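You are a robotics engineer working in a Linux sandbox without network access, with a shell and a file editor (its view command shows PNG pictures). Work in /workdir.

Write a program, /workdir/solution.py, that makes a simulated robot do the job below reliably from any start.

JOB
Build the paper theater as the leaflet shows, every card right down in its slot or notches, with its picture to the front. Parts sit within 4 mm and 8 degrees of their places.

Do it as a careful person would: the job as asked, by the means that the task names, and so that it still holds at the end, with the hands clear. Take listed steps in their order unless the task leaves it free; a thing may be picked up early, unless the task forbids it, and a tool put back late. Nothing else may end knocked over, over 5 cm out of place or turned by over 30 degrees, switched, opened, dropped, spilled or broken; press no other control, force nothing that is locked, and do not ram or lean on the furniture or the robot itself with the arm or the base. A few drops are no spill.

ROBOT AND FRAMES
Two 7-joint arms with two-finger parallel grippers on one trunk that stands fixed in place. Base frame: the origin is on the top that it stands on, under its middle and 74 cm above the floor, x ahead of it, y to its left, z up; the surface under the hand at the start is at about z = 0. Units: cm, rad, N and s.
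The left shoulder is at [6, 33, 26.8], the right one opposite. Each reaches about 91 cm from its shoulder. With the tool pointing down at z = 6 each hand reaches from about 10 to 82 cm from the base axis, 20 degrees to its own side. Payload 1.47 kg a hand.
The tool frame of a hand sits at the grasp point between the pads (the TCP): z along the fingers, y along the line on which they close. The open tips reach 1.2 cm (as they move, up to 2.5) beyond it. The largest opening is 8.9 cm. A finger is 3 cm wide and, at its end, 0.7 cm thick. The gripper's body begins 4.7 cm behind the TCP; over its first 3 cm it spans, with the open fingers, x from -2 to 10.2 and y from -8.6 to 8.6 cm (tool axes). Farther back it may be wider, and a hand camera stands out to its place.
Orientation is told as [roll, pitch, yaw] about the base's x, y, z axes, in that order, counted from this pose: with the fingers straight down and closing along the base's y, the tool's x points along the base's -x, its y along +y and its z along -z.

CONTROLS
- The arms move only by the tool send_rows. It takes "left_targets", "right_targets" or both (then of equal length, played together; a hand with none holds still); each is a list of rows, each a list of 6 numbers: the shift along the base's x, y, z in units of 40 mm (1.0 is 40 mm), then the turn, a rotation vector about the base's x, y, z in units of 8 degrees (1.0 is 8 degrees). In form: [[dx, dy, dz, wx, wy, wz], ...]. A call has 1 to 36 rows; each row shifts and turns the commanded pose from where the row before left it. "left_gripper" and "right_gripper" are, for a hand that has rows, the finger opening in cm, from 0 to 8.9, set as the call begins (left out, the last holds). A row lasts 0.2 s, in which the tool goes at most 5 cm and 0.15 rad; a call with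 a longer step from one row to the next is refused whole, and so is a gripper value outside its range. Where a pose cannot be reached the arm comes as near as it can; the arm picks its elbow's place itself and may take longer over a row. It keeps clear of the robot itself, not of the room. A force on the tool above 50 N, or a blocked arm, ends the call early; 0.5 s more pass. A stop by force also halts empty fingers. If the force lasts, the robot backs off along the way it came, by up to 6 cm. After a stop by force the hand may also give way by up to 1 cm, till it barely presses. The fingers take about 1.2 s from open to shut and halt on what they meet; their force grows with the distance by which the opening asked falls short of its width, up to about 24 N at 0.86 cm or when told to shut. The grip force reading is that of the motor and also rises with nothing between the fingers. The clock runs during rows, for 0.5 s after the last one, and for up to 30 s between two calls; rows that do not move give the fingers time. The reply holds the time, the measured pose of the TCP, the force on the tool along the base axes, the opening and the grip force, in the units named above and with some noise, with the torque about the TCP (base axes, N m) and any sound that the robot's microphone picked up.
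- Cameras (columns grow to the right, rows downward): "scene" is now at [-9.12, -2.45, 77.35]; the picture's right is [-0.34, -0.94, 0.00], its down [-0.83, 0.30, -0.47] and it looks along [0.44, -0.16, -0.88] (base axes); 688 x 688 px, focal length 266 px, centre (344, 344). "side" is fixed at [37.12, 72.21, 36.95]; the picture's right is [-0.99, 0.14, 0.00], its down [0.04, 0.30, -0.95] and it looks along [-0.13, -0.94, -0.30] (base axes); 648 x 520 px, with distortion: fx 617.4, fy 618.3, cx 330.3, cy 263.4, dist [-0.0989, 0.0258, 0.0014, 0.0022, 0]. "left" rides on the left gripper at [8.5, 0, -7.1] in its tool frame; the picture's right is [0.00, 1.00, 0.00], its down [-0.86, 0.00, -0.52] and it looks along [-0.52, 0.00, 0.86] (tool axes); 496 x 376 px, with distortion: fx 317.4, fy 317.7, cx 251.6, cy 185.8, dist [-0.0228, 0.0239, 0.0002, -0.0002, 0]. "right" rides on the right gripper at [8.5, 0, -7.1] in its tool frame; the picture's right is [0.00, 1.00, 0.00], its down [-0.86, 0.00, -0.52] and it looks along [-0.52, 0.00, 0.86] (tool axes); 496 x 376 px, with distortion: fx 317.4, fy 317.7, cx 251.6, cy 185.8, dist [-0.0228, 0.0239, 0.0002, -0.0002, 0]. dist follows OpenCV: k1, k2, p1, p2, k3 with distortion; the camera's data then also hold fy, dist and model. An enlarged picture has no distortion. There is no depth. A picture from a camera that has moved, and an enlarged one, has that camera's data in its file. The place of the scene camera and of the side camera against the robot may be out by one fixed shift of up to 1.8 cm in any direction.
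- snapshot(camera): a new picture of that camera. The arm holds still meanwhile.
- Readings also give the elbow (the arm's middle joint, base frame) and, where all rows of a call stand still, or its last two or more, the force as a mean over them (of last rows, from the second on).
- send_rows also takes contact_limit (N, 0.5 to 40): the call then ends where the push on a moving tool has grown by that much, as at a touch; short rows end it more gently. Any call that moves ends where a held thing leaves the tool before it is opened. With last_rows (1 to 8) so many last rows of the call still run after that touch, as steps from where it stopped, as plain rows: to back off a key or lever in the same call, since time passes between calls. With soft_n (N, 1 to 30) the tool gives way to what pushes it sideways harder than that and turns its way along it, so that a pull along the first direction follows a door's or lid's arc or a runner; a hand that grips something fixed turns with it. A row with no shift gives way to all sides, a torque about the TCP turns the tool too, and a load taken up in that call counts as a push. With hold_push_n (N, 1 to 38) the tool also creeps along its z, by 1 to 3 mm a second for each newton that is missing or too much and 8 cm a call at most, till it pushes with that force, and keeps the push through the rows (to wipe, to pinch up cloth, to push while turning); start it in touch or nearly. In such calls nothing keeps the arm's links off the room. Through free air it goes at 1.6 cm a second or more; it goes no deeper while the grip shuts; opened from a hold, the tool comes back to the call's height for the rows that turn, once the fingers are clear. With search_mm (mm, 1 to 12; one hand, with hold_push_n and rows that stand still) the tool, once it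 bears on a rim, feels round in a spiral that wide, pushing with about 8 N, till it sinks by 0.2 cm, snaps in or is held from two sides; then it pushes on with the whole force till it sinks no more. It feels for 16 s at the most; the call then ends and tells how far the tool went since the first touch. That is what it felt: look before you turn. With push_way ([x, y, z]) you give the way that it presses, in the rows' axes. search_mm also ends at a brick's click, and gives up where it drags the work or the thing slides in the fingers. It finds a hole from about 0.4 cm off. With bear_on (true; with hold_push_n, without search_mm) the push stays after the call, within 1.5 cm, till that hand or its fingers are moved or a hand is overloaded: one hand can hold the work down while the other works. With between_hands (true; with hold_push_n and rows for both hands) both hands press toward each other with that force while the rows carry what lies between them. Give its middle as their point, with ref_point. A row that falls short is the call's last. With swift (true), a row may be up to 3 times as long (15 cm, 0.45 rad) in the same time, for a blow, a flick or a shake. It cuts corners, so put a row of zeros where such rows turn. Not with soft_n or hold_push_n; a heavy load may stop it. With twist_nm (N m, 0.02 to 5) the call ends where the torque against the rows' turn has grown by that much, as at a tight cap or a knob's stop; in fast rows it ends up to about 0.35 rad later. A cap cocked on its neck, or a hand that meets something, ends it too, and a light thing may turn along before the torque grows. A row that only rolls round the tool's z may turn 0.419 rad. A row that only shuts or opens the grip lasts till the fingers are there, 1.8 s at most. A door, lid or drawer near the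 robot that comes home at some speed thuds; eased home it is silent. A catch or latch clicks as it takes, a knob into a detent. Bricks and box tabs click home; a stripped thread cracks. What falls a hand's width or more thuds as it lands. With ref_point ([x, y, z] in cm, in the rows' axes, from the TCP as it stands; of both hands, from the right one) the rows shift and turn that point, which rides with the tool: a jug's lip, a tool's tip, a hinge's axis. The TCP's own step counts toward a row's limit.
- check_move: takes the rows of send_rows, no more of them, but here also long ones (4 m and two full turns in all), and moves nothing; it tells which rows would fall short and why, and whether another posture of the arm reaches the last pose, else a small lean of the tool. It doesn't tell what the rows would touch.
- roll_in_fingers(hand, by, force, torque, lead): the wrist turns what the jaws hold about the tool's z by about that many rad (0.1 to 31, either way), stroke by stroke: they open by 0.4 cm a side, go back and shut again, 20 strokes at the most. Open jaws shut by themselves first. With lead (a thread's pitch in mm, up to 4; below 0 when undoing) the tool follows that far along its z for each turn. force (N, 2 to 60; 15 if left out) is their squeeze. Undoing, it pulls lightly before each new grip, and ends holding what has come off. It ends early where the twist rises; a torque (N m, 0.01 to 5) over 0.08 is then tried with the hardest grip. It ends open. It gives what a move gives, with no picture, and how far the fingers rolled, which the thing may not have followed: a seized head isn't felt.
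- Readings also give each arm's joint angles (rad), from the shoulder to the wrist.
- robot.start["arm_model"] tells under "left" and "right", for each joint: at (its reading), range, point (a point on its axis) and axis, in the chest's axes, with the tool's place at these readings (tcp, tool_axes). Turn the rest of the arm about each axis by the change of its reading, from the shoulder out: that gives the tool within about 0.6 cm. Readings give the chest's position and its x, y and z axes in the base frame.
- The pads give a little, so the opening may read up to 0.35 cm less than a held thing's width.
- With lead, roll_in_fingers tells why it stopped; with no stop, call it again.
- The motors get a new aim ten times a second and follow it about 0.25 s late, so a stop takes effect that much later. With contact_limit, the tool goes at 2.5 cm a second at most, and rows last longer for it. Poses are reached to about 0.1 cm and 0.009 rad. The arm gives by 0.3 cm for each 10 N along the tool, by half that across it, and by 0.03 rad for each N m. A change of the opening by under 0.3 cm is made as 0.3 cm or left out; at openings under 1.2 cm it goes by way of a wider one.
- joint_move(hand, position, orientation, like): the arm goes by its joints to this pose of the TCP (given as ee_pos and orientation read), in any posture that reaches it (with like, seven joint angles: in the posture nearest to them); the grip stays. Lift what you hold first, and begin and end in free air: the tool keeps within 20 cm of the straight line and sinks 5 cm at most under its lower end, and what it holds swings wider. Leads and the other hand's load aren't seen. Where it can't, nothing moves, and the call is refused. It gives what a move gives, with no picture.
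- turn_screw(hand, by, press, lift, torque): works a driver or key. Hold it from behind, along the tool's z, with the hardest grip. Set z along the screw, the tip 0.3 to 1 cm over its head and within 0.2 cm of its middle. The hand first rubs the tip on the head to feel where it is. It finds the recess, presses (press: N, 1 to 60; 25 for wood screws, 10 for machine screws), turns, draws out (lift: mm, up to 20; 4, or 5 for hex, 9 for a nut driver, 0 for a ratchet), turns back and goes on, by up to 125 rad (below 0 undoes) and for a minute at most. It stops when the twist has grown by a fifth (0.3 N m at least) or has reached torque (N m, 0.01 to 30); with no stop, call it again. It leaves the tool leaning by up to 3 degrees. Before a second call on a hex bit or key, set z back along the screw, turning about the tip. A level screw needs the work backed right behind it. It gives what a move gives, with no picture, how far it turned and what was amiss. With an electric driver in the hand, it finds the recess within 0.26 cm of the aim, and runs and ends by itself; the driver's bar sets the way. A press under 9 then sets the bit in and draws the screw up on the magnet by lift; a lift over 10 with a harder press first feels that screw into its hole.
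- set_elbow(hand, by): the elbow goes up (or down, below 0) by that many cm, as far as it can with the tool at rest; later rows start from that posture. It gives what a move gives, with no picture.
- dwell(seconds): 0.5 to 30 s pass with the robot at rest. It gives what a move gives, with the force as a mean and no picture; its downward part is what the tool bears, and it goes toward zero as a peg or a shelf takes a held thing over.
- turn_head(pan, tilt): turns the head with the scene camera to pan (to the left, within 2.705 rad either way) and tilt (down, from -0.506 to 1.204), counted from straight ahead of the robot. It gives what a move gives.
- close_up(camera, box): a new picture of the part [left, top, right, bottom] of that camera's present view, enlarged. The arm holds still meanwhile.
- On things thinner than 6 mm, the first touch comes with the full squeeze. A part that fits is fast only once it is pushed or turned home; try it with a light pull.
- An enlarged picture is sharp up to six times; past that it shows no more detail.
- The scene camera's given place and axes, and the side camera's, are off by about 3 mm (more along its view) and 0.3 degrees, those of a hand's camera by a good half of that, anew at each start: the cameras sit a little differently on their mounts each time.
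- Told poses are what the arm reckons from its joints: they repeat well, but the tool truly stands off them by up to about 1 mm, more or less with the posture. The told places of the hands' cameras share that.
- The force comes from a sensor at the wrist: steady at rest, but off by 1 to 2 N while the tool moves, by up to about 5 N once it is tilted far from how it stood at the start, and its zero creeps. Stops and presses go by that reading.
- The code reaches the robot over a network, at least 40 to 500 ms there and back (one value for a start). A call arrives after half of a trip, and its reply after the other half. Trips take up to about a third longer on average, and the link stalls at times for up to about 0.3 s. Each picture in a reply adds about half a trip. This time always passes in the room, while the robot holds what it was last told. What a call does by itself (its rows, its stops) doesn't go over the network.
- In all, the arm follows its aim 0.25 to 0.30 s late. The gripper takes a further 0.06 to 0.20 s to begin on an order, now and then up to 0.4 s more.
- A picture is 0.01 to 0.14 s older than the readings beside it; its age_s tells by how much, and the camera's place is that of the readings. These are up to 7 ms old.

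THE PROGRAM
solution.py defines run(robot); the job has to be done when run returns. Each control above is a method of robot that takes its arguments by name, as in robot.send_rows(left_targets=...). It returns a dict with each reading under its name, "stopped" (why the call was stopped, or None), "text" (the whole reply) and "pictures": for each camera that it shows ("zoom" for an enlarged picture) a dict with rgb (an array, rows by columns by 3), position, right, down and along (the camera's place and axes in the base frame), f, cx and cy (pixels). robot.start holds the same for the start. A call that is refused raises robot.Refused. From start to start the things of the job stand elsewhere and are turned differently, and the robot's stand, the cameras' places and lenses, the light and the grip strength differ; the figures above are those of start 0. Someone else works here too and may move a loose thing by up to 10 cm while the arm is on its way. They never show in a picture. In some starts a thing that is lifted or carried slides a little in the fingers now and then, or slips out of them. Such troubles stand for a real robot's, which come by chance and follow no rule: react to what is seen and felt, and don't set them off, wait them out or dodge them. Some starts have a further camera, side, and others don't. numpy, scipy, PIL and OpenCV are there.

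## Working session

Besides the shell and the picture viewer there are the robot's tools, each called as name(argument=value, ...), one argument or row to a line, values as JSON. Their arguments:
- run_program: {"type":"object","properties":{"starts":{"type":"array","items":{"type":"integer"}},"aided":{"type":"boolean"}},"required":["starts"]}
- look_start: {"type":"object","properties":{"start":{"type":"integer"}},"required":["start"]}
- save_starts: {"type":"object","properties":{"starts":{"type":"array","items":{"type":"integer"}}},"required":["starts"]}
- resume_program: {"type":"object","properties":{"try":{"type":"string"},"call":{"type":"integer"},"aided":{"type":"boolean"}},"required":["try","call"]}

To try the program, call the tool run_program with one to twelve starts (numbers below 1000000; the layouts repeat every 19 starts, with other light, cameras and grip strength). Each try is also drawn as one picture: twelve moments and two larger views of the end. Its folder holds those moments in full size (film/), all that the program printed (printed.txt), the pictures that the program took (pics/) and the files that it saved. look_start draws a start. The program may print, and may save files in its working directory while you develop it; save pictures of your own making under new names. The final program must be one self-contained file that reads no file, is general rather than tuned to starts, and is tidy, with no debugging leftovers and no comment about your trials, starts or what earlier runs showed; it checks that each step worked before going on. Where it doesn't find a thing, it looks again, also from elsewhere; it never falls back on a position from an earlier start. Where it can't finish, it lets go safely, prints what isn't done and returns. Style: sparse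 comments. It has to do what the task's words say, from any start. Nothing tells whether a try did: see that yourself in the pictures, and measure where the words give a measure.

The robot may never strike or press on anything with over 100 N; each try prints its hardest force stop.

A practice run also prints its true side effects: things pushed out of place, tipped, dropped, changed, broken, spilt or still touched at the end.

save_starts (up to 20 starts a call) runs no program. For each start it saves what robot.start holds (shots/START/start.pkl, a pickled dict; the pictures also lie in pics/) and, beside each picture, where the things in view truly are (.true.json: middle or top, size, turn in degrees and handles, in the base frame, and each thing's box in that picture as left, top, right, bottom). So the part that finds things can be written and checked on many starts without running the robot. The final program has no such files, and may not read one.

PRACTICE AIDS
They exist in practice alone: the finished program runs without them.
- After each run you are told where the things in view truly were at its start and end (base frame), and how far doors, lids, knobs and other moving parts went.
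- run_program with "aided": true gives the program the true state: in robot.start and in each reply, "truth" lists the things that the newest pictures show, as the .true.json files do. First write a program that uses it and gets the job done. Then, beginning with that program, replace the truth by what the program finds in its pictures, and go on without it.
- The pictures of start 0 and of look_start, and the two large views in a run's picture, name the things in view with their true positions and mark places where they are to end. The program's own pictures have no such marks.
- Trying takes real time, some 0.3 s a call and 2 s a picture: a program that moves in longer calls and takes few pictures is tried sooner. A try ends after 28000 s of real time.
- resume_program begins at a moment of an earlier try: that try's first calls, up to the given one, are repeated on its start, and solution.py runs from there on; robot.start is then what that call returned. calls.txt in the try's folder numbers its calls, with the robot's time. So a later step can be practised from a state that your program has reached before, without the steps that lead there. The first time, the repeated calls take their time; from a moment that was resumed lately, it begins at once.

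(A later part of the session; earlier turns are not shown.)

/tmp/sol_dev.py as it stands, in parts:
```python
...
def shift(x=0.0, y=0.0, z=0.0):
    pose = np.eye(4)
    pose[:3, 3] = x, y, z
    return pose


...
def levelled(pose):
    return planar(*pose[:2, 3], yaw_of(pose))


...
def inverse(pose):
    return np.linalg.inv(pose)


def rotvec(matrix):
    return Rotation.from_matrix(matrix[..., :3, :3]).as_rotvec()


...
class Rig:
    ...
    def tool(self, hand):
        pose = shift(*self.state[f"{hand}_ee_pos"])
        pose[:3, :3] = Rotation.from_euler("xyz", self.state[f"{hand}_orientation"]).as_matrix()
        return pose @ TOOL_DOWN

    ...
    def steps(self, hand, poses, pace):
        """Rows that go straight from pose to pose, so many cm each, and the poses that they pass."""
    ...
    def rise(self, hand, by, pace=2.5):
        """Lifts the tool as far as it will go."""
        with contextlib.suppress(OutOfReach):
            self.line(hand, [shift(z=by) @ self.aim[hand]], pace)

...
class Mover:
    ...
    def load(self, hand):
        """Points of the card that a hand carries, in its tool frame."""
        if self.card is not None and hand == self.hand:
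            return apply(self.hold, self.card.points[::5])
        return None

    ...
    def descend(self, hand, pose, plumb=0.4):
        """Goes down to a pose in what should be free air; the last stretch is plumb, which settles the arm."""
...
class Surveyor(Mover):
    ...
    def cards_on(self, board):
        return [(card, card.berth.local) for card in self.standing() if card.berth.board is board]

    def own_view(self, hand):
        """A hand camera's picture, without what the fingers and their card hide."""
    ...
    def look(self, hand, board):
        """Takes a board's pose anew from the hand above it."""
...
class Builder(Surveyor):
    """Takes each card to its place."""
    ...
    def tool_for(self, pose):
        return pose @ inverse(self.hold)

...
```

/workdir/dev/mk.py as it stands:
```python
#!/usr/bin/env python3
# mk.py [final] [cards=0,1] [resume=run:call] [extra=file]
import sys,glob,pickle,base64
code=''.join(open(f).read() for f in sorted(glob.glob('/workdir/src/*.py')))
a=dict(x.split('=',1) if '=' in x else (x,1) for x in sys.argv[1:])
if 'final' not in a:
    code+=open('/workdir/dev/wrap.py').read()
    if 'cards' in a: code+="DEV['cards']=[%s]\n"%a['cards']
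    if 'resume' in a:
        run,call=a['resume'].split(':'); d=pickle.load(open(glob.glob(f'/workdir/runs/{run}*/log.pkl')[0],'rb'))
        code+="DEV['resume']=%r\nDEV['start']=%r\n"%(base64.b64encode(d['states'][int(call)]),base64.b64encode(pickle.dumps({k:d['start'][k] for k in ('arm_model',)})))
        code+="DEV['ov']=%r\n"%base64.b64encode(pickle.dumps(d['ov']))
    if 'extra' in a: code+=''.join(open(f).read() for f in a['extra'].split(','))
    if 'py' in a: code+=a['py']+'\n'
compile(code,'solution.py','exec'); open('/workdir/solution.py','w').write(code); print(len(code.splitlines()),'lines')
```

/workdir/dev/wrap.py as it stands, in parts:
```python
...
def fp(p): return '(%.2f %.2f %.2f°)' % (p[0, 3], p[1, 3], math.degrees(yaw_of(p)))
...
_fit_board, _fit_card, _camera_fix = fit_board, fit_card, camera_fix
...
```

```bash
cd /workdir && cat src/c_vision.py
```

```text
# ---------------------------------------------------------------- pictures

WOOD = np.array([2.5, -1.5, -0.25], np.float32)
PALE = np.array([1.3, 0.3, 0.3], np.float32)
MOUTH = 0.195
CARD_PLANE = turn(x=np.pi / 2)


class View:
    """A picture, its camera, and the parts of it that known things hide."""

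    def __init__(self, picture):
        self.rgb = picture["rgb"].astype(np.float32)
        self.pose = np.eye(4)
        self.pose[:3] = np.column_stack([picture[key] for key in ("right", "down", "along", "position")])
        self.focal = np.array([picture["f"], picture.get("fy", picture["f"])])
        self.centre = np.array([picture["cx"], picture["cy"]]) - 0.5
        self.lens = picture.get("dist", np.zeros(5))
        self.clear = np.pad(np.ones(np.subtract(self.rgb.shape[:2], 4), np.uint8), 2)

    def project(self, points):
        local = apply(inverse(self.pose), points)
        flat = np.clip(local[..., :2] / np.maximum(local[..., 2:], 0.1), -4, 4)
        k1, k2, p1, p2, _ = self.lens
        square = (flat ** 2).sum(-1, keepdims=True)
        bent = flat * (1 + k1 * square + k2 * square ** 2 + 2 * (flat @ (p2, p1))[..., None]) + square * (p2, p1)
        return bent * self.focal + self.centre

    def sample(self, points):
        """The colours at a grid of points, and which of them are in plain sight."""
        pixels = self.project(points).astype(np.float32)
        return (cv2.remap(self.rgb, pixels, None, cv2.INTER_LINEAR),
                cv2.remap(self.clear, pixels, None, cv2.INTER_NEAREST) > 0)

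    def eye(self, pose):
        """The camera's place in another frame."""
        return apply(inverse(pose), self.pose[:3, 3])

    def pixel(self, pose):
        return norm(self.eye(pose)) / self.focal[0]

    def behind(self, solids):
        """This view without the parts that convex solids hide."""
        view = copy.copy(self)
        view.clear = self.clear.copy()
        if len(solids):
            for pixels in np.clip(self.project(np.array(solids)), -3000, 3000).astype(np.int32):
                hull = cv2.convexHull(pixels)
                cv2.fillConvexPoly(view.clear, hull, 0)
                cv2.polylines(view.clear, [hull], True, 0, 4)
        return view


def hand_solids(tool, opening, count=None):
    return [apply(tool, corners(box)) for box in hand_boxes(opening)[:count]]


def card_solids(card, pose, floor=0.0, lean=0.02):
    """Convex pieces that cover a card above a height, with room for a slight lean."""
    solids = np.array([corners((a, b, -1, 1, max(low, floor), high)) for a, b, low, high in card.strips if high > floor])
    solids[..., 1] *= HALF_THICK + lean * solids[..., 2]
    return list(apply(pose, solids))


def tint_share(view, card, pose):
    """How much of a card's face shows the card's main hue, and how much of the face is in sight."""
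    colours, clear = view.sample(apply(pose, card.inside[card.inside[:, 2] > 0.3 * card.height])[None])
    hue, saturation, _ = cv2.cvtColor(colours / 255, cv2.COLOR_RGB2HSV)[0].T
    alike = (np.abs(wrap(np.radians(hue - card.hue))) < deg(22)) & (saturation > 0.15)
    return (alike & clear[0]).sum() / (clear.sum() + 1), clear.mean()


def shows_a_picture(view, card, pose):
    """Whether the face turned to the camera is many-coloured; the backs are plain."""
    face = upright(np.stack(np.meshgrid(np.arange(200) / 10 - 10, np.arange(150) / 10), -1),
                   math.copysign(HALF_THICK, view.eye(pose)[1]))
    colours, clear = view.sample(apply(pose, face))
    inner = cv2.erode(card.mask * clear, np.ones((5, 5)), borderValue=0) > 0
    if inner.sum() < 100:
        return None
    off = np.log(colours[inner] + 8)
    off -= np.median(off, axis=0)
    return bool(np.percentile(norm(off - off.mean(1, keepdims=True)), 93) > 0.105)


Edges = namedtuple("Edges", "points normals")
Fit = namedtuple("Fit", "pose quality count")


def flat_edges(loops, z, step, margin=0.0):
    points, normals = outline_samples(loops, step, margin)
    return Edges(np.insert(points, 2, z, axis=1), np.insert(normals, 2, 0, axis=1))


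def joined(parts):
    return Edges(*(np.vstack(column) for column in zip(*parts)))


def chosen(edges, which):
    return Edges(edges.points[which], edges.normals[which])


def facing(edges, eye):
    """How squarely the side faces at these edges are turned to the eye."""
    sight = eye - edges.points
    return (sight * edges.normals).sum(1) / norm(sight)


def board_edges(board, eye):
    """A board's outline and its slots' rims; the normals point away from the wood."""
    a, b = board.half_size
    outline = flat_edges([[(-a, -b), (a, -b), (a, b), (-a, b)]], board.top, 0.6, 0.8)
    side_shows = facing(outline, eye)
    outline.points[side_shows > 0.3, 2] = 0
    outline = chosen(outline, (side_shows < 0.03) | (side_shows > 0.3))
    rims = [[(u - half + 0.07, v - MOUTH), (u - half + 0.07, v + MOUTH),
             (u + half - 0.07, v + MOUTH), (u + half - 0.07, v - MOUTH)] for u, v, half in board.slots]
    return joined([outline, flat_edges(rims, board.top, 0.7, 0.15)])


def rim_edges(cards):
    """Both sides of the top rims of those cards that make up the theater's frame."""
    parts = []
    for card, local in cards:
        if local[2, 3] + card.height > 13:
            points = outline_samples(card.loops, 0.5, 0.3)[0]
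            top = points[points[:, 1] > card.height - 0.01]
            parts += [Edges(apply(local, upright(top, side * HALF_THICK)), np.tile(side * local[:3, 1], (len(top), 1)))
                      for side in (-1, 1)]
    return joined(parts)


def card_edges(card, eye):
    """A card's outline in its own plane: that of the near face, and of the far one where it shows."""
    edges = flat_edges(card.loops, math.copysign(HALF_THICK, eye[2]), 0.08 * math.sqrt(card.half_width + card.height), 0.06)
    far = chosen(edges, facing(edges, eye) > 0.35)
    return joined([edges, Edges(far.points * (1, 1, -1), far.normals)])


def edge_strength(view, pose, edges, offsets, inside, blur=1.0):
    """How sharply the colour changes at offsets along the normals; inside is the colour that must fall."""
    points = apply(pose, edges.points[:, None] + offsets[:, None] * edges.normals[:, None])
    along = (np.cross(edges.normals, (0, 0, 0.08)) @ pose[:3, :3].T)[:, None]
    colours, clear = view.sample(points)
    colours = (colours + view.sample(points + along)[0] + view.sample(points - along)[0]) / 3
    pixel = view.pixel(pose) / (offsets[1] - offsets[0])
    width = max(0.7 * pixel, blur)
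    slope = gaussian_filter1d(colours, width, axis=1, order=1, mode="nearest") * math.hypot(width, pixel)
    level = (colours[clear].mean() if clear.any() else 0) + 30
    return (norm(slope) if inside is None else -slope @ inside) / (0.06 * level) * clear, clear


def levers(edges, eye):
    """How far each edge seems to move along its normal for small shifts and turns of its frame."""
    sight = eye - edges.points
    normals = edges.normals.copy()
    normals[:, 2] = -(normals * sight).sum(1) / sight[:, 2]
    return np.hstack([normals, np.cross(edges.points, normals)])


def vote(view, pose, edges, inside, reach, swing):
    """The pose, within a reach and a swing in the edges' plane, at which most of them show."""
    lever = levers(edges, view.eye(pose))[:, [0, 1, 5]]
    arm = np.abs(lever[:, 2]).max()
    grain = max(reach, swing * arm / 1.5) / 12
    count = math.ceil((1.5 * reach + swing * arm) / (grain / 2)) + 2
    strength, clear = edge_strength(view, pose, edges, np.arange(-count, count + 1) * grain / 2, inside, 1.5)
    strength = maximum_filter1d(np.tanh(strength / 2.5), 3, axis=1)
    strength = np.where(clear, strength, strength[clear].mean() if clear.any() else 0)
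    spans = [np.linspace(-span, span, 1 + 2 * math.ceil(span * scale / grain))
             for span, scale in ((reach, 1), (reach, 1), (swing, arm))]
    moves = np.stack(np.meshgrid(*spans), -1).reshape(-1, 3)
    places = np.rint(moves @ lever.T / (grain / 2)).astype(int) + count
    scores = strength[np.arange(len(lever)), places].sum(1) - norm(moves * (1, 1, arm)) / reach
    return pose @ planar(*moves[scores.argmax()])


def nearest_edges(view, pose, edges, inside, reach):
    """The edges in sight, how far off their places they show, and which of them show at all."""
    offsets = np.linspace(-1.25 * reach, 1.25 * reach, 41)
    strength, clear = edge_strength(view, pose, edges, offsets, inside)
    seen = clear.all(1)
    strength = strength[seen]
    peaks = (strength[:, 1:-1] > strength[:, :-2]) & (strength[:, 1:-1] >= strength[:, 2:])
    best = (peaks * strength[:, 1:-1] * short_of((offsets[1:-1] / (1.3 * reach)) ** 2, 1)).argmax(1)
    rows = np.arange(len(best))
    before, at, after = (strength[rows, best + k] for k in range(3))
    between = np.clip(0.5 * (before - after) / np.minimum(before - 2 * at + after, -1e-6), -0.5, 0.5)
    off = offsets[best + 1] + between * (offsets[1] - offsets[0])
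    return chosen(edges, seen), off, peaks[rows, best] & (at > 0.45) & (np.abs(off) < reach)


def robust_solve(lever, off, scale, prior, so_far):
    """Least squares in which outliers count for little and the whole move is pulled toward zero."""
    move = np.zeros(lever.shape[1])
    pull = 1 / np.square(prior)
    for _ in range(6):
        weights = 1 / (scale ** 2 + (off - lever @ move) ** 2)
        move = np.linalg.solve((lever.T * weights) @ lever + np.diag(pull), lever.T @ (weights * off) - pull * so_far)
    return move


def refine(view, pose, edges, inside, prior):
    """Fits edges closely; the quality is the share of those in sight that show at their places."""
    slack = 0.1 + 0.5 * view.pixel(pose)
    total = np.zeros(6)
    for reach in (2.2 * slack, 1.6 * slack, 1.4 * slack):
        seen, off, shows = nearest_edges(view, pose, edges, inside, reach)
        lever = levers(seen, view.eye(pose))
        move = robust_solve(lever[shows], off[shows], 0.4 * reach, prior, total)
        total += move
        pose = pose @ nudge(move)
    good = shows & (np.abs(off - lever @ move) < slack)
    across = np.abs(seen.normals[:, 0]) > 0.7
    return Fit(pose, min((good[part].sum() + 2) / (part.sum() + 2) for part in (across, ~across)), good.sum())


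def without_cards(view, board, pose, cards):
    return view.behind([solid for card, local in cards for solid in card_solids(card, pose @ local, board.top - local[2, 3])])


def fit_board(view, board, pose, cards, reach):
    """Fits a board near a pose; cards are (card, pose on the board) for those that stand on it."""
    def model(at):
        # With both rails on, the frame hides the base and is fitted in its stead.
        if sum(local[2, 3] > board.top for _, local in cards) > 1:
            return view, at, rim_edges(cards), PALE
        return without_cards(view, board, at, cards), at, board_edges(board, view.eye(at)), WOOD

    while reach > 0.3:
        pose = vote(*model(pose), reach, reach / 14)
        reach /= 4
    height = 0.001 * view.eye(pose)[2] if view.eye(pose)[2] < 60 else 0.5
    return refine(*model(pose), (0.1, 0.1, height, 1e-4, 1e-4, 0.01))


def fit_card(view, card, pose, reach, swing):
    """Fits a card's outline in the plane in which it is expected."""
    middle = shift(y=card.height / 2)
    plane = pose @ CARD_PLANE
    edges = card_edges(card, view.eye(plane))
    about_middle = edges._replace(points=edges.points - middle[:3, 3])
    while reach > 0.2:
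        plane = vote(view, plane @ middle, about_middle, None, reach, swing) @ inverse(middle)
        reach, swing = reach / 3.5, swing / 3.5
    fit = refine(view, plane, edges, None, (0.3, 0.3, 1, 1e-4, 1e-4, 0.05))
    sight = view.eye(fit.pose @ middle)
    onto_plane = shift(*-(inverse(plane) @ fit.pose)[2, 3] * sight / sight[2])
    return fit._replace(pose=fit.pose @ onto_plane @ inverse(CARD_PLANE))


def camera_fix(views, board, pose):
    """From views of a bare board all round: the camera's error on its mount, the board's pose, the scatter."""
    fix, total = np.eye(4), np.zeros(12)
    prior = np.repeat([0.25, 0.003, 1, 1e-4], 3)
    prior[8], prior[11] = 1e-3, 0.1
    for reach in (0.9, 0.5, 0.3, 0.2, 0.2):
        rows, offs, seen_count = [], [], 0
        for told in views:
            view = copy.copy(told)
            view.pose = told.pose @ fix
            seen, off, shows = nearest_edges(view, pose, board_edges(board, view.eye(pose)), WOOD, reach)
            lever = levers(seen, view.eye(pose))[shows]
            to_camera = inverse(view.pose) @ pose
            normals = lever[:, :3] @ to_camera[:3, :3].T
            rows.append(np.hstack([-normals, -np.cross(apply(to_camera, seen.points[shows]), normals), lever]))
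            offs.append(off[shows])
            seen_count += len(off)
        rows, offs = np.vstack(rows), np.concatenate(offs)
        move = robust_solve(rows, offs, 0.4 * reach, prior, total)
        total += move
        fix, pose = fix @ nudge(move[:6]), pose @ nudge(move[6:])
    good = np.abs(offs - rows @ move) < 0.12
    return fix, Fit(levelled(pose), good.sum() / (seen_count + 1), good.sum())


def woodiness(view, points):
    """From -1 to 1, how much a grid of points shows the colour of wood; 0 where they are hidden."""
    colours, clear = view.sample(points)
    red, blue = colours[..., 0], colours[..., 2]
    return (np.clip(((red - blue) / (red + blue + 5) - 0.14) / 0.06, -1, 1) * clear).astype(np.float32)


def is_a_slot_off(view, board, pose, cards):
    """Whether the wood goes on beyond the front or the back of a board at this pose."""
    view, (a, b) = without_cards(view, board, pose, cards), board.half_size
    strips = [[[(u, v, z) for u in np.linspace(1 - a, a - 1, 20)] for z in (0, board.top)] for v in (-b - 1.3, b + 1.3)]
    return any(woodiness(view, apply(pose, strip)).min(0).mean() > 0.6 for strip in strips)


def board_guesses(view, board, middle, span, count):
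    """Poses round a middle at which a patch of wood of a board's size shows."""
    cell, half = 0.5, 30
    x, y = (centre + np.arange(-extent, extent + cell, cell) for centre, extent in zip(middle, np.add(span, half * cell)))
    wood = woodiness(view, np.stack(np.broadcast_arrays(x[None], y[:, None], board.top), -1))
    grid = np.stack(np.meshgrid(*[np.arange(-half, half + 1) * cell] * 2), -1)
    yaws = np.radians(np.arange(0, 180, 5))
    scores = []
    for yaw in yaws:
        out = (np.abs(grid @ turn(z=yaw)[:2, :2]) - board.half_size).max(-1)
        template = 0.3 * (out < 0) + 0.7 * ((out < 0) & (out > -2)) - 1.0 * ((out > 0) & (out < 2))
        scores.append(cv2.matchTemplate(wood, (template / np.abs(template).sum()).astype(np.float32), cv2.TM_CCORR))
    scores = np.array(scores)
    for _ in range(count):
        k, row, column = np.unravel_index(scores.argmax(), scores.shape)
        if scores[k, row, column] < 0.2:
            return
        yield planar(x[column + half], y[row + half], yaws[k])
        scores[np.abs(wrap(2 * (yaws - yaws[k]))) < 1.2, max(row - 12, 0):row + 13, max(column - 12, 0):column + 13] = -1
```

```bash
cd /workdir && cat > dev/feedstat.py <<'E'
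import glob,re,sys,collections
lo=int(sys.argv[1]) if len(sys.argv)>1 else 0
tot=collections.Counter()
for f in sorted(glob.glob('runs/*/log.txt')):
    if int(f[5:8])<lo: continue
    card=None; seq=[]; out=[]; show=''
    for l in open(f):
        m=re.match(r'== (.*?) #',l)
        if m: card=m.group(1)
        if ' show ' in l: show=l.split(' d ')[1].split('raw')[0].strip(); seq=[]
        m=re.match(r'\s+#(\d+) line (ok|STOP)\s+z(\S+)',l)
        if m: seq.append((int(m.group(1)),m.group(2),m.group(3)))
        if l.startswith('  fed') or 'feed_in' in l:
            tries=1+sum(b[0]-a[0]>1 for a,b in zip(seq,seq[1:]))
            ok=l.startswith('  fed'); tot[(tries if ok else 'fail')]+=1
            if tries>1 or not ok: out.append('%s:%s%s z=%s'%(card,tries,'' if ok else 'F',','.join(s[2] for s in seq)))
            seq=[]
    if out: print(f[5:-8],' | '.join(out))
print(tot)
E
python3 dev/feedstat.py 8
```

```text
Traceback (most recent call last):
  File "/workdir/dev/feedstat.py", line 10, in <module>
    if ' show ' in l: show=l.split(' d ')[1].split('raw')[0].strip(); seq=[]
                           ~~~~~~~~~~~~~~^^^
IndexError: list index out of range
```

```bash
cd /workdir && sed -i "s/if ' show ' in l: show=.*/if ' look ' in l: seq=[]/" dev/feedstat.py && python3 dev/feedstat.py 8; ls runs
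```

```text
026_start13 pine tree:2 z=1.91,1.89
029_start0 hill:3 z=2.41,2.51,2.13,1.74 | toadstool:3 z=2.13,2.21,0.71
029_start3 night sky:3F z=2.89,2.87,3.08 | hill:7F z=2.73,2.74,2.81,2.40,2.74,2.78,2.77 | fence:3F z=2.01,1.43,2.04,1.43,3.29
029_start4 hill:2 z=2.00,1.70,0.44 | hill:5 z=2.35,2.34,2.54,2.53,2.09,1.76 | fence:4 z=2.47,2.58,2.57,2.00,1.09
029_start45 night sky:2 z=2.43,2.07,0.66 | hedgehog:7F z=1.89,1.90,2.17,2.16,2.11,2.19,2.18 | hedgehog:2 z=2.08,0.69
029_start5 hedgehog:6 z=1.91,1.80,2.23,2.11,2.12,0.70
030_start0 right rail:2 z=13.34,12.43
030_start3 pine tree:2 z=2.15,1.44
030_start5 hedgehog:2 z=2.02,0.68 | toadstool:4 z=1.96,2.26,1.97,0.79 | fence:4 z=2.33,2.43,2.36,2.10,0.97
030_start8 night sky:7F z=2.04,1.90,2.40,2.69,2.11,1.89,2.67,2.70,2.68 | night sky:3F z=2.24,2.35,2.26,2.26,3.20 | night sky:5 z=2.51,2.44,2.75,2.67,2.06,0.92 | hill:7F z=2.45,2.53,2.76,2.74,2.72,2.57,2.73 | hill:7F z=2.36,2.30,1.99,2.86,2.80,2.86,2.53,2.87 | hill:2 z=2.40,1.66,0.82 | pine tree:2 z=1.91,1.84 | toadstool:7F z=2.07,2.16,2.11,1.97,2.10,2.16,2.17 | toadstool:2 z=2.03,0.88 | fence:7F z=2.05,1.65,2.55,2.44,2.44,2.32,2.52,2.51
Counter({1: 116, 2: 10, 'fail': 10, 4: 3, 3: 2, 5: 2, 6: 1})
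002_start8
003_start8
004_start11
005_start11
006_start11
007_start11
008_start11
009_start0
009_start3
009_start4
009_start5
010_start4
011_start5
012_start4
013_start3
013_start4
013_start5
013_start8
014_start11
014_start3
014_start4
014_start8
015_start11
016_start11
017_start13
017_start18
017_start3
017_start4
017_start6
017_start8
018_start20
018_start21
018_start24
018_start26
018_start27
018_start28
018_start29
018_start31
019_start45
020_start13
020_start6
021_start13
022_start13
023_start6
024_start6
025_start6
026_start13
026_start18
026_start6
027_start6
028_start6
029_start0
029_start3
029_start4
029_start45
029_start5
029_start8
030_start0
030_start3
030_start5
030_start8
```

```bash
cd /workdir && sed -i "s#glob.glob('runs/\*/log.txt')#glob.glob('runs/*/log.txt')+glob.glob('runs/*/printed.txt')#; s#f\[5:-8\]#f.split('/')[1]#" dev/feedstat.py && python3 dev/feedstat.py 8 | cut -c1-420; for r in 017 018 029 030; do echo $r $(cat runs/$r*/log.txt runs/$r*/printed.txt 2>/dev/null | grep -c '^  fed'); done; diff <(sed -n '/def feed_in/,/def place/p' bak/src_v5/e_job.py) <(sed -n '/def feed_in/,/def place/p' src/e_job.py); ls bak
```

```text
009_start0 night sky:2 z=1.83,0.79 | toadstool:3 z=2.12,2.24,0.73 | stage arch:5F z=1.91,2.26,1.90,2.25,2.25 | stage arch:5F z=1.95,2.26,1.77,2.23,2.23
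009_start3 night sky:2 z=1.92,0.75 | pine tree:5F z=2.24,2.19,2.24,2.23,2.22 | pine tree:5F z=2.07,2.14,2.23,2.21,2.23 | pine tree:5F z=2.07,2.16,2.22,2.23,2.25 | pine tree:5F z=2.06,2.22,2.23,2.23,2.25 | pine tree:5F z=2.10,2.09,2.22,2.22,2.23 | pine tree:1F z= | pine tree:1F z=
009_start5 hill:5F z=2.28,2.30,2.31,2.29,2.33 | hill:2 z=2.10,0.80 | left rail:5F z=12.91,12.92,12.93,13.16,12.90
013_start5 night sky:2 z=2.78,2.06,1.28 | fence:2 z=2.41,2.15,0.88
013_start8 night sky:4F z=2.49,2.80,2.79,3.08
014_start11 cottage:5 z=2.03,2.19,2.32,2.30,1.77 | toadstool:3 z=2.18,2.30,0.80 | stage arch:3 z=2.70,2.71,2.02,0.82
014_start4 hill:2F z=2.00,1.57,3.15
014_start8 night sky:7F z=2.46,2.76,2.75,2.04,1.97,2.58,2.58,2.59 | cottage:2 z=1.93,1.87 | toadstool:2 z=2.27,0.90
017_start13 hill:5 z=2.51,2.50,2.61,2.60,2.04,0.68 | pine tree:7F z=1.97,2.02,2.07,2.09,2.08,2.11,2.11 | pine tree:5 z=1.98,2.03,2.14,2.14,1.39 | hedgehog:5 z=1.91,1.94,2.11,2.12,0.61 | toadstool:5 z=2.05,2.12,2.02,2.13,0.62 | fence:5 z=2.34,2.51,2.31,2.50,2.05,0.61 | stage arch:3 z=2.07,1.72,2.37,2.04,0.70 | left rail:4 z=13.30,13.24,14.30,12.39
017_start3 fence:2 z=2.48,2.24,0.66
017_start4 night sky:5 z=2.36,2.36,2.60,2.58,2.09,0.70 | pine tree:2 z=2.15,1.36 | hedgehog:2 z=1.83,0.68 | fence:4 z=2.41,2.46,2.54,2.01,0.72
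017_start6 hill:4 z=2.33,2.37,2.53,1.98,0.65 | fence:5 z=2.26,1.99,2.37,2.32,2.45,1.97,0.55
017_start8 hill:7F z=2.45,2.44,2.89,2.90,2.90,2.42,2.88 | hill:3F z=2.78,2.39,3.64
018_start27 fence:7F z=2.82,2.82,2.80,2.80,2.81,2.82,2.82 | fence:7F z=2.80,2.78,2.82,2.78,2.76,2.84,2.81 | fence:7F z=2.24,2.26,2.40,2.40,2.49,2.34,2.48,2.49 | fence:7F z=2.17,2.25,2.36,2.38,2.46,2.22,2.25,2.47,2.47 | fence:2 z=2.49,2.19,1.22
018_start28 toadstool:7F z=2.46,2.48,2.49,2.47,2.45,2.46,2.49 | toadstool:1F z=2.80 | toadstool:1F z=2.92 | toadstool:1F z=2.65 | toadstool:7F z=2.47,2.46,2.45,2.48,2.46,2.45,2.47 | toadstool:1F z=2.95 | toadstool:1F z=2.83 | fence:2 z=2.44,2.04,0.67
018_start29 left rail:2 z=13.35,12.50
018_start31 cottage:5 z=1.95,2.03,2.11,2.01,1.84 | hedgehog:4 z=1.89,2.20,2.13,0.71 | fence:4 z=2.22,2.07,2.47,2.41,2.02,0.63
026_start13 pine tree:2 z=1.91,1.89
029_start0 hill:3 z=2.41,2.51,2.13,1.74 | toadstool:3 z=2.13,2.21,0.71
029_start3 night sky:3F z=2.89,2.87,3.08 | hill:7F z=2.73,2.74,2.81,2.40,2.74,2.78,2.77 | fence:3F z=2.01,1.43,2.04,1.43,3.29
029_start4 hill:2 z=2.00,1.70,0.44 | hill:5 z=2.35,2.34,2.54,2.53,2.09,1.76 | fence:4 z=2.47,2.58,2.57,2.00,1.09
029_start45 night sky:2 z=2.43,2.07,0.66 | hedgehog:7F z=1.89,1.90,2.17,2.16,2.11,2.19,2.18 | hedgehog:2 z=2.08,0.69
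029_start5 hedgehog:6 z=1.91,1.80,2.23,2.11,2.12,0.70
030_start0 right rail:2 z=13.34,12.43
030_start3 pine tree:2 z=2.15,1.44
030_start5 hedgehog:2 z=2.02,0.68 | toadstool:4 z=1.96,2.26,1.97,0.79 | fence:4 z=2.33,2.43,2.36,2.10,0.97
030_start8 night sky:7F z=2.04,1.90,2.40,2.69,2.11,1.89,2.67,2.70,2.68 | night sky:3F z=2.24,2.35,2.26,2.26,3.20 | night sky:5 z=2.51,2.44,2.75,2.67,2.06,0.92 | hill:7F z=2.45,2.53,2.76,2.74,2.72,2.57,2.73 | hill:7F z=2.36,2.30,1.99,2.86,2.80,2.86,2.53,2.87 | hill:2 z=2.40,1.66,0.82 | pine tree:2 z=1.91,1.84 | toadstool:7F z=2.07,2.16,2.11,1.97,2.10,2.16,2.17 | toadstool:2 z=2.03,0.88 | fence:7F z=2.05,1.65,2.55,2.44
Counter({1: 231, 'fail': 38, 2: 23, 5: 11, 4: 8, 3: 6, 6: 1})
017 59
018 32
029 71
030 51
3a4
>         drift = np.zeros(2)
6c7
<                 return self.tool_for(goal @ shift(*aside, height) @ lean)
---
>                 return self.tool_for(goal @ shift(*aside - drift, height) @ lean)
17a19
>             drift[1] += 0.4 * np.clip((inverse(goal) @ self.rig.tool(hand) @ self.hold)[1, 3] - aside[1], -0.15, 0.15)
src_v3
src_v4
src_v5
src_v6
src_v7
```

```bash
cd /workdir && grep -E '^==' runs/030_start5/log.txt && cat > dev/x_soft.py <<'E'

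_feed = Builder.feed_in
def sweep(self, berth, goal, early):
    hand, rim = self.hand, berth.depth - early
    release = inverse(berth.pose) @ goal
    for dy in OFFS:
        for name, opt in METHODS:
            self.descend(hand, self.tool_for(berth.pose @ release @ shift(0, dy, rim + 1.2)))
            view = self.own_view(hand); fit = _fit_board(view, berth.board, berth.board.pose, self.cards_on(berth.board), 0); berth.board.pose = levelled(fit.pose)
            g = berth.pose @ release
            rows, passed = self.rig.steps(hand, [self.tool_for(g @ shift(0, dy, rim + 0.6))], 0.3)
            self.rig.rows(hand, rows); self.rig.aim[hand] = passed[-1]
            rows, passed = self.rig.steps(hand, [self.tool_for(g @ shift(0, dy, 0.15))], 0.12)
            try: ok = self.rig.rows(hand, rows, **opt)
            except Trouble as e: print(e); continue
            e = inverse(g) @ self.rig.tool(hand) @ self.hold
            print('  X %s dy %+.2f %-9s %s at' % (self.card.name, dy, name, 'ok  ' if ok else 'STOP'), np.round(e[:3, 3], 2), np.round(rotvec(e) * 1000), 'F', np.round(g[:3, :3].T @ self.rig.state[hand + '_ft_force'], 1), fp(berth.board.pose), 't%.0f' % PX.t, '' if ok else self.rig.state['stopped'][:0])
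            if dy == OFFS[0]: print('     ', [l for l in self.rig.state['text'].split('\n') if ':' not in l[:28]])
            self.rig.aim[hand] = self.rig.tool(hand)
            self.rig.rise(hand, rim + 1.6 - e[2, 3], 0.5)
    self.descend(hand, self.tool_for(berth.pose @ release @ shift(0, 0, rim + 1.2)))
    self.look(hand, berth.board)
    return _feed(self, berth, berth.pose @ release, early)
Builder.feed_in = sweep
OFFS = [0, 0.08, -0.08, 0.16, -0.16, 0.24, -0.24, 0.32, -0.32]
METHODS = [('plain8', dict(contact_limit=8)), ('soft1.5', dict(contact_limit=8, soft_n=1.5)), ('plain14', dict(contact_limit=14))]
E
N=$(grep -E '^== hedgehog' runs/030_start5/log.txt | head -1 | sed 's/.*#\([0-9]*\).*/\1/'); echo $N; python3 dev/mk.py cards=4,6 resume=030_start5:$N extra=dev/x_soft.py
```

```text
== night sky #46 t71 right cost 0.0 lean 0 u -0.0
== hill #72 t134 right cost 1.2 lean 36 u 9.7
== pine tree #103 t212 right cost 2.2 lean -0 u 0.0
== cottage #131 t281 left cost 3.5 lean 0 u -0.0
== hedgehog #161 t355 right cost 0.5 lean 0 u 0.5
== toadstool #186 t415 left cost 0.9 lean 0 u -0.0
== fence #215 t484 right cost 2.7 lean -28 u -4.5
== stage arch #254 t582 left cost 0.0 lean 0 u -0.0
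== left rail #280 t642 left cost 1.4 lean 28 u 0.8
== right rail #301 t686 right cost 1.3 lean -28 u -0.8
== moon hanger #326 t744 right cost 0.3 lean 0 u -0.0
== cloud hanger #347 t788 left cost 0.2 lean 0 u -0.0
161
2507 lines
```

resume_program(
  try="030_start5",
  call=161,
  aided=true,
)

```text
start 5: the program ran to its end; ended at 954 s after 337 calls; force stops 0; side effects: none; picture: runs/031_start5/film.png
truly, at the start (base frame, cm): theater base middle [37.6, -0.9, 1.1], turned 150.0 degrees; night sky card middle [35.6, -30.6, 7.5], turned -103.0 degrees; hill card middle [36.0, 27.6, 4.3], turned -88.0 degrees; pine tree card middle [27.2, -34.0, 5.2], turned -103.0 degrees; cottage card middle [29.0, 23.4, 4.4], turned -88.0 degrees; hedgehog card middle [29.3, -24.7, 3.2], turned -103.0 degrees; toadstool card middle [28.7, 32.3, 3.6], turned -88.0 degrees; fence card middle [21.3, -27.3, 2.4], turned -103.0 degrees; stage arch middle [39.9, 27.7, 7.5], turned -88.0 degrees; notched rail middle [25.3, 27.2, 2.2], turned -88.0 degrees; notched rail middle [24.8, -28.1, 2.2], turned -103.0 degrees; moon hanger middle [31.8, -29.7, 4.0], turned -103.0 degrees; cloud hanger middle [32.4, 27.5, 3.3], turned -88.0 degrees; black dauber middle [45.3, 43.5, 3.9], turned -105.0 degrees; pink dauber middle [45.3, 50.5, 3.9], turned -65.0 degrees; mini mister middle [38.3, 43.5, 4.1], turned -90.0 degrees
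truly, at the end (base frame, cm): theater base middle [37.0, -1.9, 1.1], turned 149.0 degrees; night sky card middle [33.9, -7.0, 7.7], turned 149.0 degrees; hill card middle [35.2, -5.0, 4.5], turned 149.0 degrees; pine tree card middle [40.3, -5.3, 5.3], turned 149.0 degrees; cottage card middle [34.1, -1.6, 5.2], turned 149.0 degrees; hedgehog card middle [38.8, -1.6, 3.4], turned 149.0 degrees; toadstool card middle [28.6, 32.3, 3.6], turned -88.0 degrees; fence card middle [38.9, 1.2, 2.6], turned 149.0 degrees; stage arch middle [39.9, 27.7, 7.5], turned -88.0 degrees; notched rail middle [25.2, 27.2, 2.2], turned -88.0 degrees; notched rail middle [24.8, -28.1, 2.2], turned -103.0 degrees; moon hanger middle [31.8, -29.7, 4.0], turned -103.0 degrees; cloud hanger middle [32.4, 27.5, 3.3], turned -88.0 degrees; dauber cap middle [24.3, 57.5, 1.0], turned 90.0 degrees; dauber cap middle [24.3, 50.5, 1.0], turned 90.0 degrees; heart page middle [13.8, -75.3, 1.5], turned -88.0 degrees
TRUTH bad=7: night 0.05 -0.03 0.00 y-0 t0 | hill -0.04 -0.02 END t954 calls 337 pics 68 cpu 6
```

```bash
cd /workdir && cut -c1-200 runs/031_start5/log.txt
```

```text
== hedgehog #0 t0 right cost 0.5 lean 0 u 0.5
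  #5 look (28.23 -28.93 -103.24°) q1.00 n190 reach 0 d(0.03 -0.08 -0.09°)
  #7 look (28.22 -29.03 -103.24°) q1.00 n157 reach 0 d(0.10 0.02 -0.01°)
  #14 show q0.98 d [-0.045 -0.038] 0.01° raw [-0.11 -0.04]
  #17 look (37.51 -0.93 150.02°) q1.00 n137 reach 0 d(0.04 0.01 -0.22°)
  #19 look (37.47 -0.90 150.16°) q1.00 n102 reach 0 d(0.04 -0.01 0.14°)
  X hedgehog dy +0.00 plain8    STOP at [ 0.   -0.02  1.31] [-2. -2.  3.] F [-0.2  0.8 -0.3] (37.46 -0.89 150.19°) t403 
      ["right joints allow a turn about the tool's z of: [1.745, -4.538]", "stopped in row 11 (right hand): the force on the tool changed by as much as was asked; the commanded pose now lies on the ro
  X hedgehog dy +0.00 soft1.5   ok   at [-0.02 -0.    0.15] [4. 2. 2.] F [-0.   0.2 -0.3] (37.47 -0.87 150.19°) t412 
      ["right joints allow a turn about the tool's z of: [2.443, -5.061]"]
  X hedgehog dy +0.00 plain14   ok   at [0.   0.01 0.2 ] [-3. -2. -6.] F [-0.1  0.2  0. ] (37.45 -0.89 150.19°) t421 
      ["right joints allow a turn about the tool's z of: [2.443, -5.061]"]
  X hedgehog dy +0.08 plain8    ok   at [-0.01  0.03  0.09] [3. 2. 2.] F [-0.1 -0.  -0.1] (37.44 -0.88 150.16°) t431 
  X hedgehog dy +0.08 soft1.5   ok   at [0.02 0.08 0.22] [-5. -2.  2.] F [-0.1 -0.4 -0.2] (37.41 -0.93 150.18°) t440 
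  X hedgehog dy +0.08 plain14   ok   at [0.01 0.01 0.17] [-5. -2.  1.] F [-0.3 -0.1  0. ] (37.36 -1.01 150.25°) t449 
  X hedgehog dy -0.08 plain8    STOP at [-0.03 -0.02  1.28] [4. 4. 1.] F [ 0.2  0.5 -0.2] (37.37 -1.04 150.23°) t457 
  X hedgehog dy -0.08 soft1.5   STOP at [-0.01 -0.1   1.35] [-4. -2.  1.] F [0.  0.6 0.3] (37.38 -1.04 150.24°) t465 
  X hedgehog dy -0.08 plain14   STOP at [-0.01 -0.04  1.29] [9. 2. 0.] F [ 0.2  0.8 -0.1] (37.37 -1.02 150.26°) t473 
  X hedgehog dy +0.16 plain8    ok   at [0.01 0.08 0.21] [-11.  -2.   0.] F [ 0.2 -0.5  0.1] (37.37 -1.05 150.29°) t482 
  X hedgehog dy +0.16 soft1.5   ok   at [0.02 0.16 0.18] [ 3.  0. -0.] F [ 0.3 -0.7  0. ] (37.31 -1.12 150.31°) t491 
  X hedgehog dy +0.16 plain14   ok   at [-0.01  0.09  0.13] [-4. -5. -1.] F [ 0.1 -0.6  0.2] (37.24 -1.28 150.34°) t501 
  X hedgehog dy -0.16 plain8    STOP at [-0.01 -0.12  1.37] [ 0.  7. -1.] F [0.1 0.8 0.8] (37.15 -1.41 150.36°) t509 
  X hedgehog dy -0.16 soft1.5   STOP at [-0.03 -0.09  1.34] [5. 0. 0.] F [0.4 0.6 0.2] (37.17 -1.40 150.32°) t516 
  X hedgehog dy -0.16 plain14   STOP at [-0.05 -0.3   1.41] [ 4.  0. -0.] F [-0.1 -0.3  0.4] (37.20 -1.41 150.37°) t524 
  X hedgehog dy +0.24 plain8    STOP at [0.02 0.28 1.42] [-3. -4. -2.] F [ 0.  -0.1  0.5] (37.17 -1.39 150.38°) t532 
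  X hedgehog dy +0.24 soft1.5   STOP at [0.   0.25 1.39] [ 3.  0. -1.] F [-0.3 -0.1  0. ] (37.19 -1.40 150.35°) t540 
  X hedgehog dy +0.24 plain14   STOP at [-0.01  0.17  1.4 ] [ 3.  0. -1.] F [-0.1 -0.   0.3] (37.18 -1.42 150.37°) t548 
  X hedgehog dy -0.24 plain8    STOP at [-0.01 -0.22  1.42] [ 3.  0. -2.] F [ 0.1 -0.2  0.1] (37.19 -1.41 150.40°) t556 
  X hedgehog dy -0.24 soft1.5   STOP at [ 0.02 -0.21  1.42] [-3. -3.  8.] F [0.2 0.1 0.5] (37.19 -1.39 150.37°) t563 
  X hedgehog dy -0.24 plain14   STOP at [-0.01 -0.33  1.4 ] [ 3.  0. -2.] F [-0.  -0.4  0.4] (37.20 -1.39 150.40°) t571 
  X hedgehog dy +0.32 plain8    STOP at [-0.01  0.4   1.4 ] [ 3.  0. -2.] F [-0.1 -0.   0.3] (37.21 -1.41 150.40°) t579 
  X hedgehog dy +0.32 soft1.5   STOP at [-0.02  0.28  1.43] [-7.  2. -1.] F [-0.   0.1 -0.2] (37.21 -1.39 150.35°) t587 
  X hedgehog dy +0.32 plain14   STOP at [0.02 0.25 1.4 ] [ 5. -2. -1.] F [ 0.  -0.2  0.4] (37.20 -1.38 150.37°) t595 
  X hedgehog dy -0.32 plain8    STOP at [-0.03 -0.35  1.41] [-7.  2. -2.] F [ 0.1 -0.   0.2] (37.19 -1.40 150.40°) t603 
  X hedgehog dy -0.32 soft1.5   STOP at [ 0.04 -0.26  1.4 ] [ 5. -2.  7.] F [0. 0. 0.] (37.20 -1.39 150.38°) t610 
  X hedgehog dy -0.32 plain14   STOP at [ 0.02 -0.42  1.39] [-2. -4. -2.] F [ 0.2 -0.1  0.4] (37.18 -1.40 150.39°) t618 
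  #156 look (37.20 -1.38 150.34°) q1.00 n102 reach 0 d(-0.01 -0.03 -0.06°)
    #157 line ok   z0.58 err [-0.01  0.06  0.18] [ 6. -2. -1.] F [-0.9, -1.2, 4.5] 0.28 8
  fed -0.12
== fence #160 t634 right cost 2.7 lean -28 u -4.5
  #163 look (28.27 -28.96 -103.14°) q1.00 n261 reach 0 d(-0.09 0.02 0.10°)
  #165 look (28.26 -28.89 -103.04°) q1.00 n124 reach 0 d(-0.06 -0.03 0.10°)
  #174 show q0.84 d [-0.003 -0.036] -0.03° raw [-0.01 -0.04]
  #177 look (37.22 -1.50 150.03°) q1.00 n92 reach 0 d(-0.08 0.10 -0.30°)
  #179 look (37.29 -1.50 150.09°) q1.00 n68 reach 0 d(-0.05 -0.04 0.05°)
  X fence dy +0.00 plain8    ok   at [-0.04 -0.03  0.04] [ 2.  6. -1.] F [ 1.1  0.1 -0.1] (37.25 -1.45 150.18°) t684 
      ["right joints allow a turn about the tool's z of: [5.76, -1.571]"]
  X fence dy +0.00 soft1.5   ok   at [ 0.04 -0.02  0.23] [-4. -6. -1.] F [ 1.  -0.1 -0.1] (37.28 -1.49 150.16°) t693 
      ["right joints allow a turn about the tool's z of: [5.76, -1.571]"]
  X fence dy +0.00 plain14   ok   at [-0.02  0.    0.13] [-0.  6.  1.] F [ 1.1 -0.3 -0.1] (37.26 -1.51 150.04°) t702 
      ["right joints allow a turn about the tool's z of: [5.76, -1.571]"]
  X fence dy +0.08 plain8    ok   at [-0.    0.09  0.12] [ 2. -1.  1.] F [ 0.9 -0.  -0.3] (37.26 -1.54 149.98°) t712 
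  X fence dy +0.08 soft1.5   ok   at [0.03 0.07 0.15] [ 0. -3.  2.] F [ 1.  -0.1 -0.3] (37.22 -1.63 149.87°) t721 
  X fence dy +0.08 plain14   ok   at [-0.02  0.05  0.18] [-2. -4.  2.] F [ 1.  -0.5 -0.2] (37.18 -1.67 149.82°) t730 
  X fence dy -0.08 plain8    ok   at [ 0.   -0.04  0.16] [ 4.  3. -1.] F [ 0.9  0.3 -0.3] (37.12 -1.70 149.73°) t739 
  X fence dy -0.08 soft1.5   STOP at [-0.01 -0.06  1.28] [-3. -1. -1.] F [ 0.8  0.  -0.1] (37.11 -1.75 149.76°) t748 
  X fence dy -0.08 plain14   STOP at [ 0.03 -0.14  1.35] [-2. -2. -0.] F [0.9 0.9 0.2] (37.15 -1.75 149.78°) t756 
  X fence dy +0.16 plain8    STOP at [-0.07  0.18  1.42] [-3.  0.  2.] F [0.8 0.1 0.5] (37.18 -1.77 149.62°) t763 
  X fence dy +0.16 soft1.5   STOP at [0.03 0.14 1.44] [ 8. -4. -1.] F [1.1 0.3 0.7] (37.13 -1.75 149.72°) t770 
  X fence dy +0.16 plain14   ok   at [-0.    0.15  0.15] [ 3.  3. -2.] F [ 0.8 -0.4  0. ] (37.11 -1.75 149.73°) t779 
  X fence dy -0.16 plain8    STOP at [ 0.02 -0.2   1.41] [-3.  0.  5.] F [0.9 0.4 0.9] (37.09 -1.90 149.42°) t787 
  X fence dy -0.16 soft1.5   ok   at [ 0.   -0.06  0.16] [-0. -4. -3.] F [ 1.2  0.6 -0.2] (37.08 -1.89 149.38°) t796 
  X fence dy -0.16 plain14   STOP at [-0.03 -0.26  1.42] [ 2. -1. -2.] F [1.1 0.2 0.4] (37.08 -1.86 149.35°) t805 
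  X fence dy +0.24 plain8    STOP at [-0.04  0.27  1.41] [0. 1. 3.] F [1.2 0.3 0.6] (37.10 -1.86 149.52°) t812 
  X fence dy +0.24 soft1.5   STOP at [0.03 0.26 1.43] [0. 1. 4.] F [1.  0.3 0.4] (37.05 -1.82 149.49°) t820 
  X fence dy +0.24 plain14   STOP at [-0.02  0.18  1.41] [-0.  1.  4.] F [ 1.3 -0.3  0.5] (37.05 -1.80 149.46°) t828 
  X fence dy -0.24 plain8    STOP at [-0.01 -0.11  1.39] [ 6. -8. -4.] F [1.  0.9 0.2] (37.03 -1.84 149.42°) t835 
  X fence dy -0.24 soft1.5   STOP at [ 0.01 -0.35  1.41] [-2.  1.  3.] F [0.9 0.3 0.4] (37.06 -1.85 149.47°) t843 
  X fence dy -0.24 plain14   STOP at [-0.04 -0.3   1.38] [-2.  3.  4.] F [0.9 0.1 0.2] (37.11 -1.88 149.39°) t851 
  X fence dy +0.32 plain8    STOP at [0.04 0.31 1.4 ] [ 3. -2. -5.] F [0.9 0.5 0.3] (37.14 -1.88 149.36°) t859 
  X fence dy +0.32 soft1.5   STOP at [-0.03  0.41  1.41] [ 3. -3.  3.] F [1.1 0.7 0.7] (37.13 -1.89 149.44°) t866 
  X fence dy +0.32 plain14   STOP at [0.03 0.26 1.43] [ 2. -3.  3.] F [ 0.9 -0.2  0.3] (37.13 -1.89 149.49°) t874 
  X fence dy -0.32 plain8    STOP at [-0.03 -0.38  1.42] [-1.  1. -4.] F [1.3 0.2 0.6] (37.12 -1.87 149.41°) t882 
  X fence dy -0.32 soft1.5   STOP at [ 0.01 -0.28  1.41] [-4.  3.  5.] F [1.2 0.4 0.5] (37.10 -1.87 149.36°) t889 
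  X fence dy -0.32 plain14   STOP at [-0.04 -0.43  1.39] [ 0. -1. -3.] F [0.8 0.2 0.6] (37.08 -1.87 149.33°) t898 
  #316 look (37.10 -1.89 149.37°) q1.00 n69 reach 0 d(-0.03 0.01 0.04°)
    #317 line STOP z2.34 err [0.01 0.03 0.29] [2. 2. 3.] F [-1.1, 0.8, -0.2] 0.28 3.5
    #319 line STOP z2.47 err [-0.01  0.09  0.43] [2. 2. 4.] F [-1.2, 0.5, 0.4] 0.28 3.5
    #321 line STOP z2.48 err [0.08 0.04 0.43] [2. 2. 2.] F [-1.4, 0.4, 0.5] 0.28 3.5
    #323 line ok   z2.11 err [0.02 0.07 0.06] [-1.  0.  4.] F [0.0, 2.7, 0.7] 0.28 3.5
    #324 line STOP z1.04 err [-0.25  0.03  0.64] [ -6. -11.   1.] F [-0.5, 0.4, 0.5] 0.28 8
  fed 0.34
  press with right yaw 180 cost 0.0
  #330 look (36.97 -1.91 149.20°) q1.00 n96 reach 0 d(0.11 0.08 -0.17°)
    #332 line STOP z6.84 err [-0.01  0.13 -0.59] [-2. -3. -0.] F [-0.1, 0.2, 0.3] 0.0 4
  pressed -0.01
TRUTH bad=7: night 0.05 -0.03 0.00 y-0 t0 | hill -0.04 -0.02 0.05 y-0 t0 | pine 0.02 0.03 -0.05 y-0 t1 | BAD cottage -0.76 0.03 0.65 y-0 t19 | hedgehog -0.19 0.02 -0.00 y-0 t0 | BAD toadstool 19.13 -2
END t954 calls 337 pics 68 cpu 6
```

```bash
cd /workdir && python3 - <<'E'
import pickle,numpy as np
d=pickle.load(open('runs/031_start5/log.pkl','rb'))
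last=None
for n,name,k,r in d['log']:
    t=[x for x in r.get('truth',[]) if x['name'].startswith('cottage')]
    if t:
        cur=(t[0]['centre'][2],t[0]['tilt'])
        if cur!=last: print(n,name,t[0]['centre'],t[0]['tilt'])
        last=cur
E
ls runs/031_start5/pics | head -100 | tr '\n' ' '
```

```text
1 send_rows [33.9, -0.3, 4.6] 0
213 send_rows [34.2, -1.4, 5.2] 19
203_right.json 203_right.png 205_right.json 205_right.png 213_zoom.json 213_zoom.png 216_right.json 216_right.png 218_right.json 218_right.png 220_right.json 220_right.png 226_right.json 226_right.png 231_right.json 231_right.png 236_right.json 236_right.png 242_right.json 242_right.png 247_right.json 247_right.png 252_right.json 252_right.png 258_right.json 258_right.png 263_right.json 263_right.png 268_right.json 268_right.png 274_right.json 274_right.png 279_right.json 279_right.png 284_right.json 284_right.png 290_right.json 290_right.png 295_right.json 295_right.png 300_right.json 300_right.png 305_right.json 305_right.png 311_right.json 311_right.png 316_right.json 316_right.png 321_right.json 321_right.png 327_right.json 327_right.png 332_right.json 332_right.png 337_right.json 337_right.png 342_right.json 342_right.png 348_right.json 348_right.png 353_right.json 353_right.png 358_right.json 358_right.png 363_right.json 363_right.png 371_right.json 371_right.png 373_right.json 373_right.png 383_zoom.json 383_zoom.png 386_right.json 386_right.png 388_right.json 388_right.png 390_right.json 390_right.png 395_right.json 395_right.png 400_right.json 400_right.png 406_right.json 406_right.png 411_right.json 411_right.png 416_right.json 416_right.png 421_right.json 421_right.png 427_right.json 427_right.png 432_right.json 432_right.png 437_right.json 437_right.png 442_right.json 442_right.png 448_right.json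 448_right.png 
```

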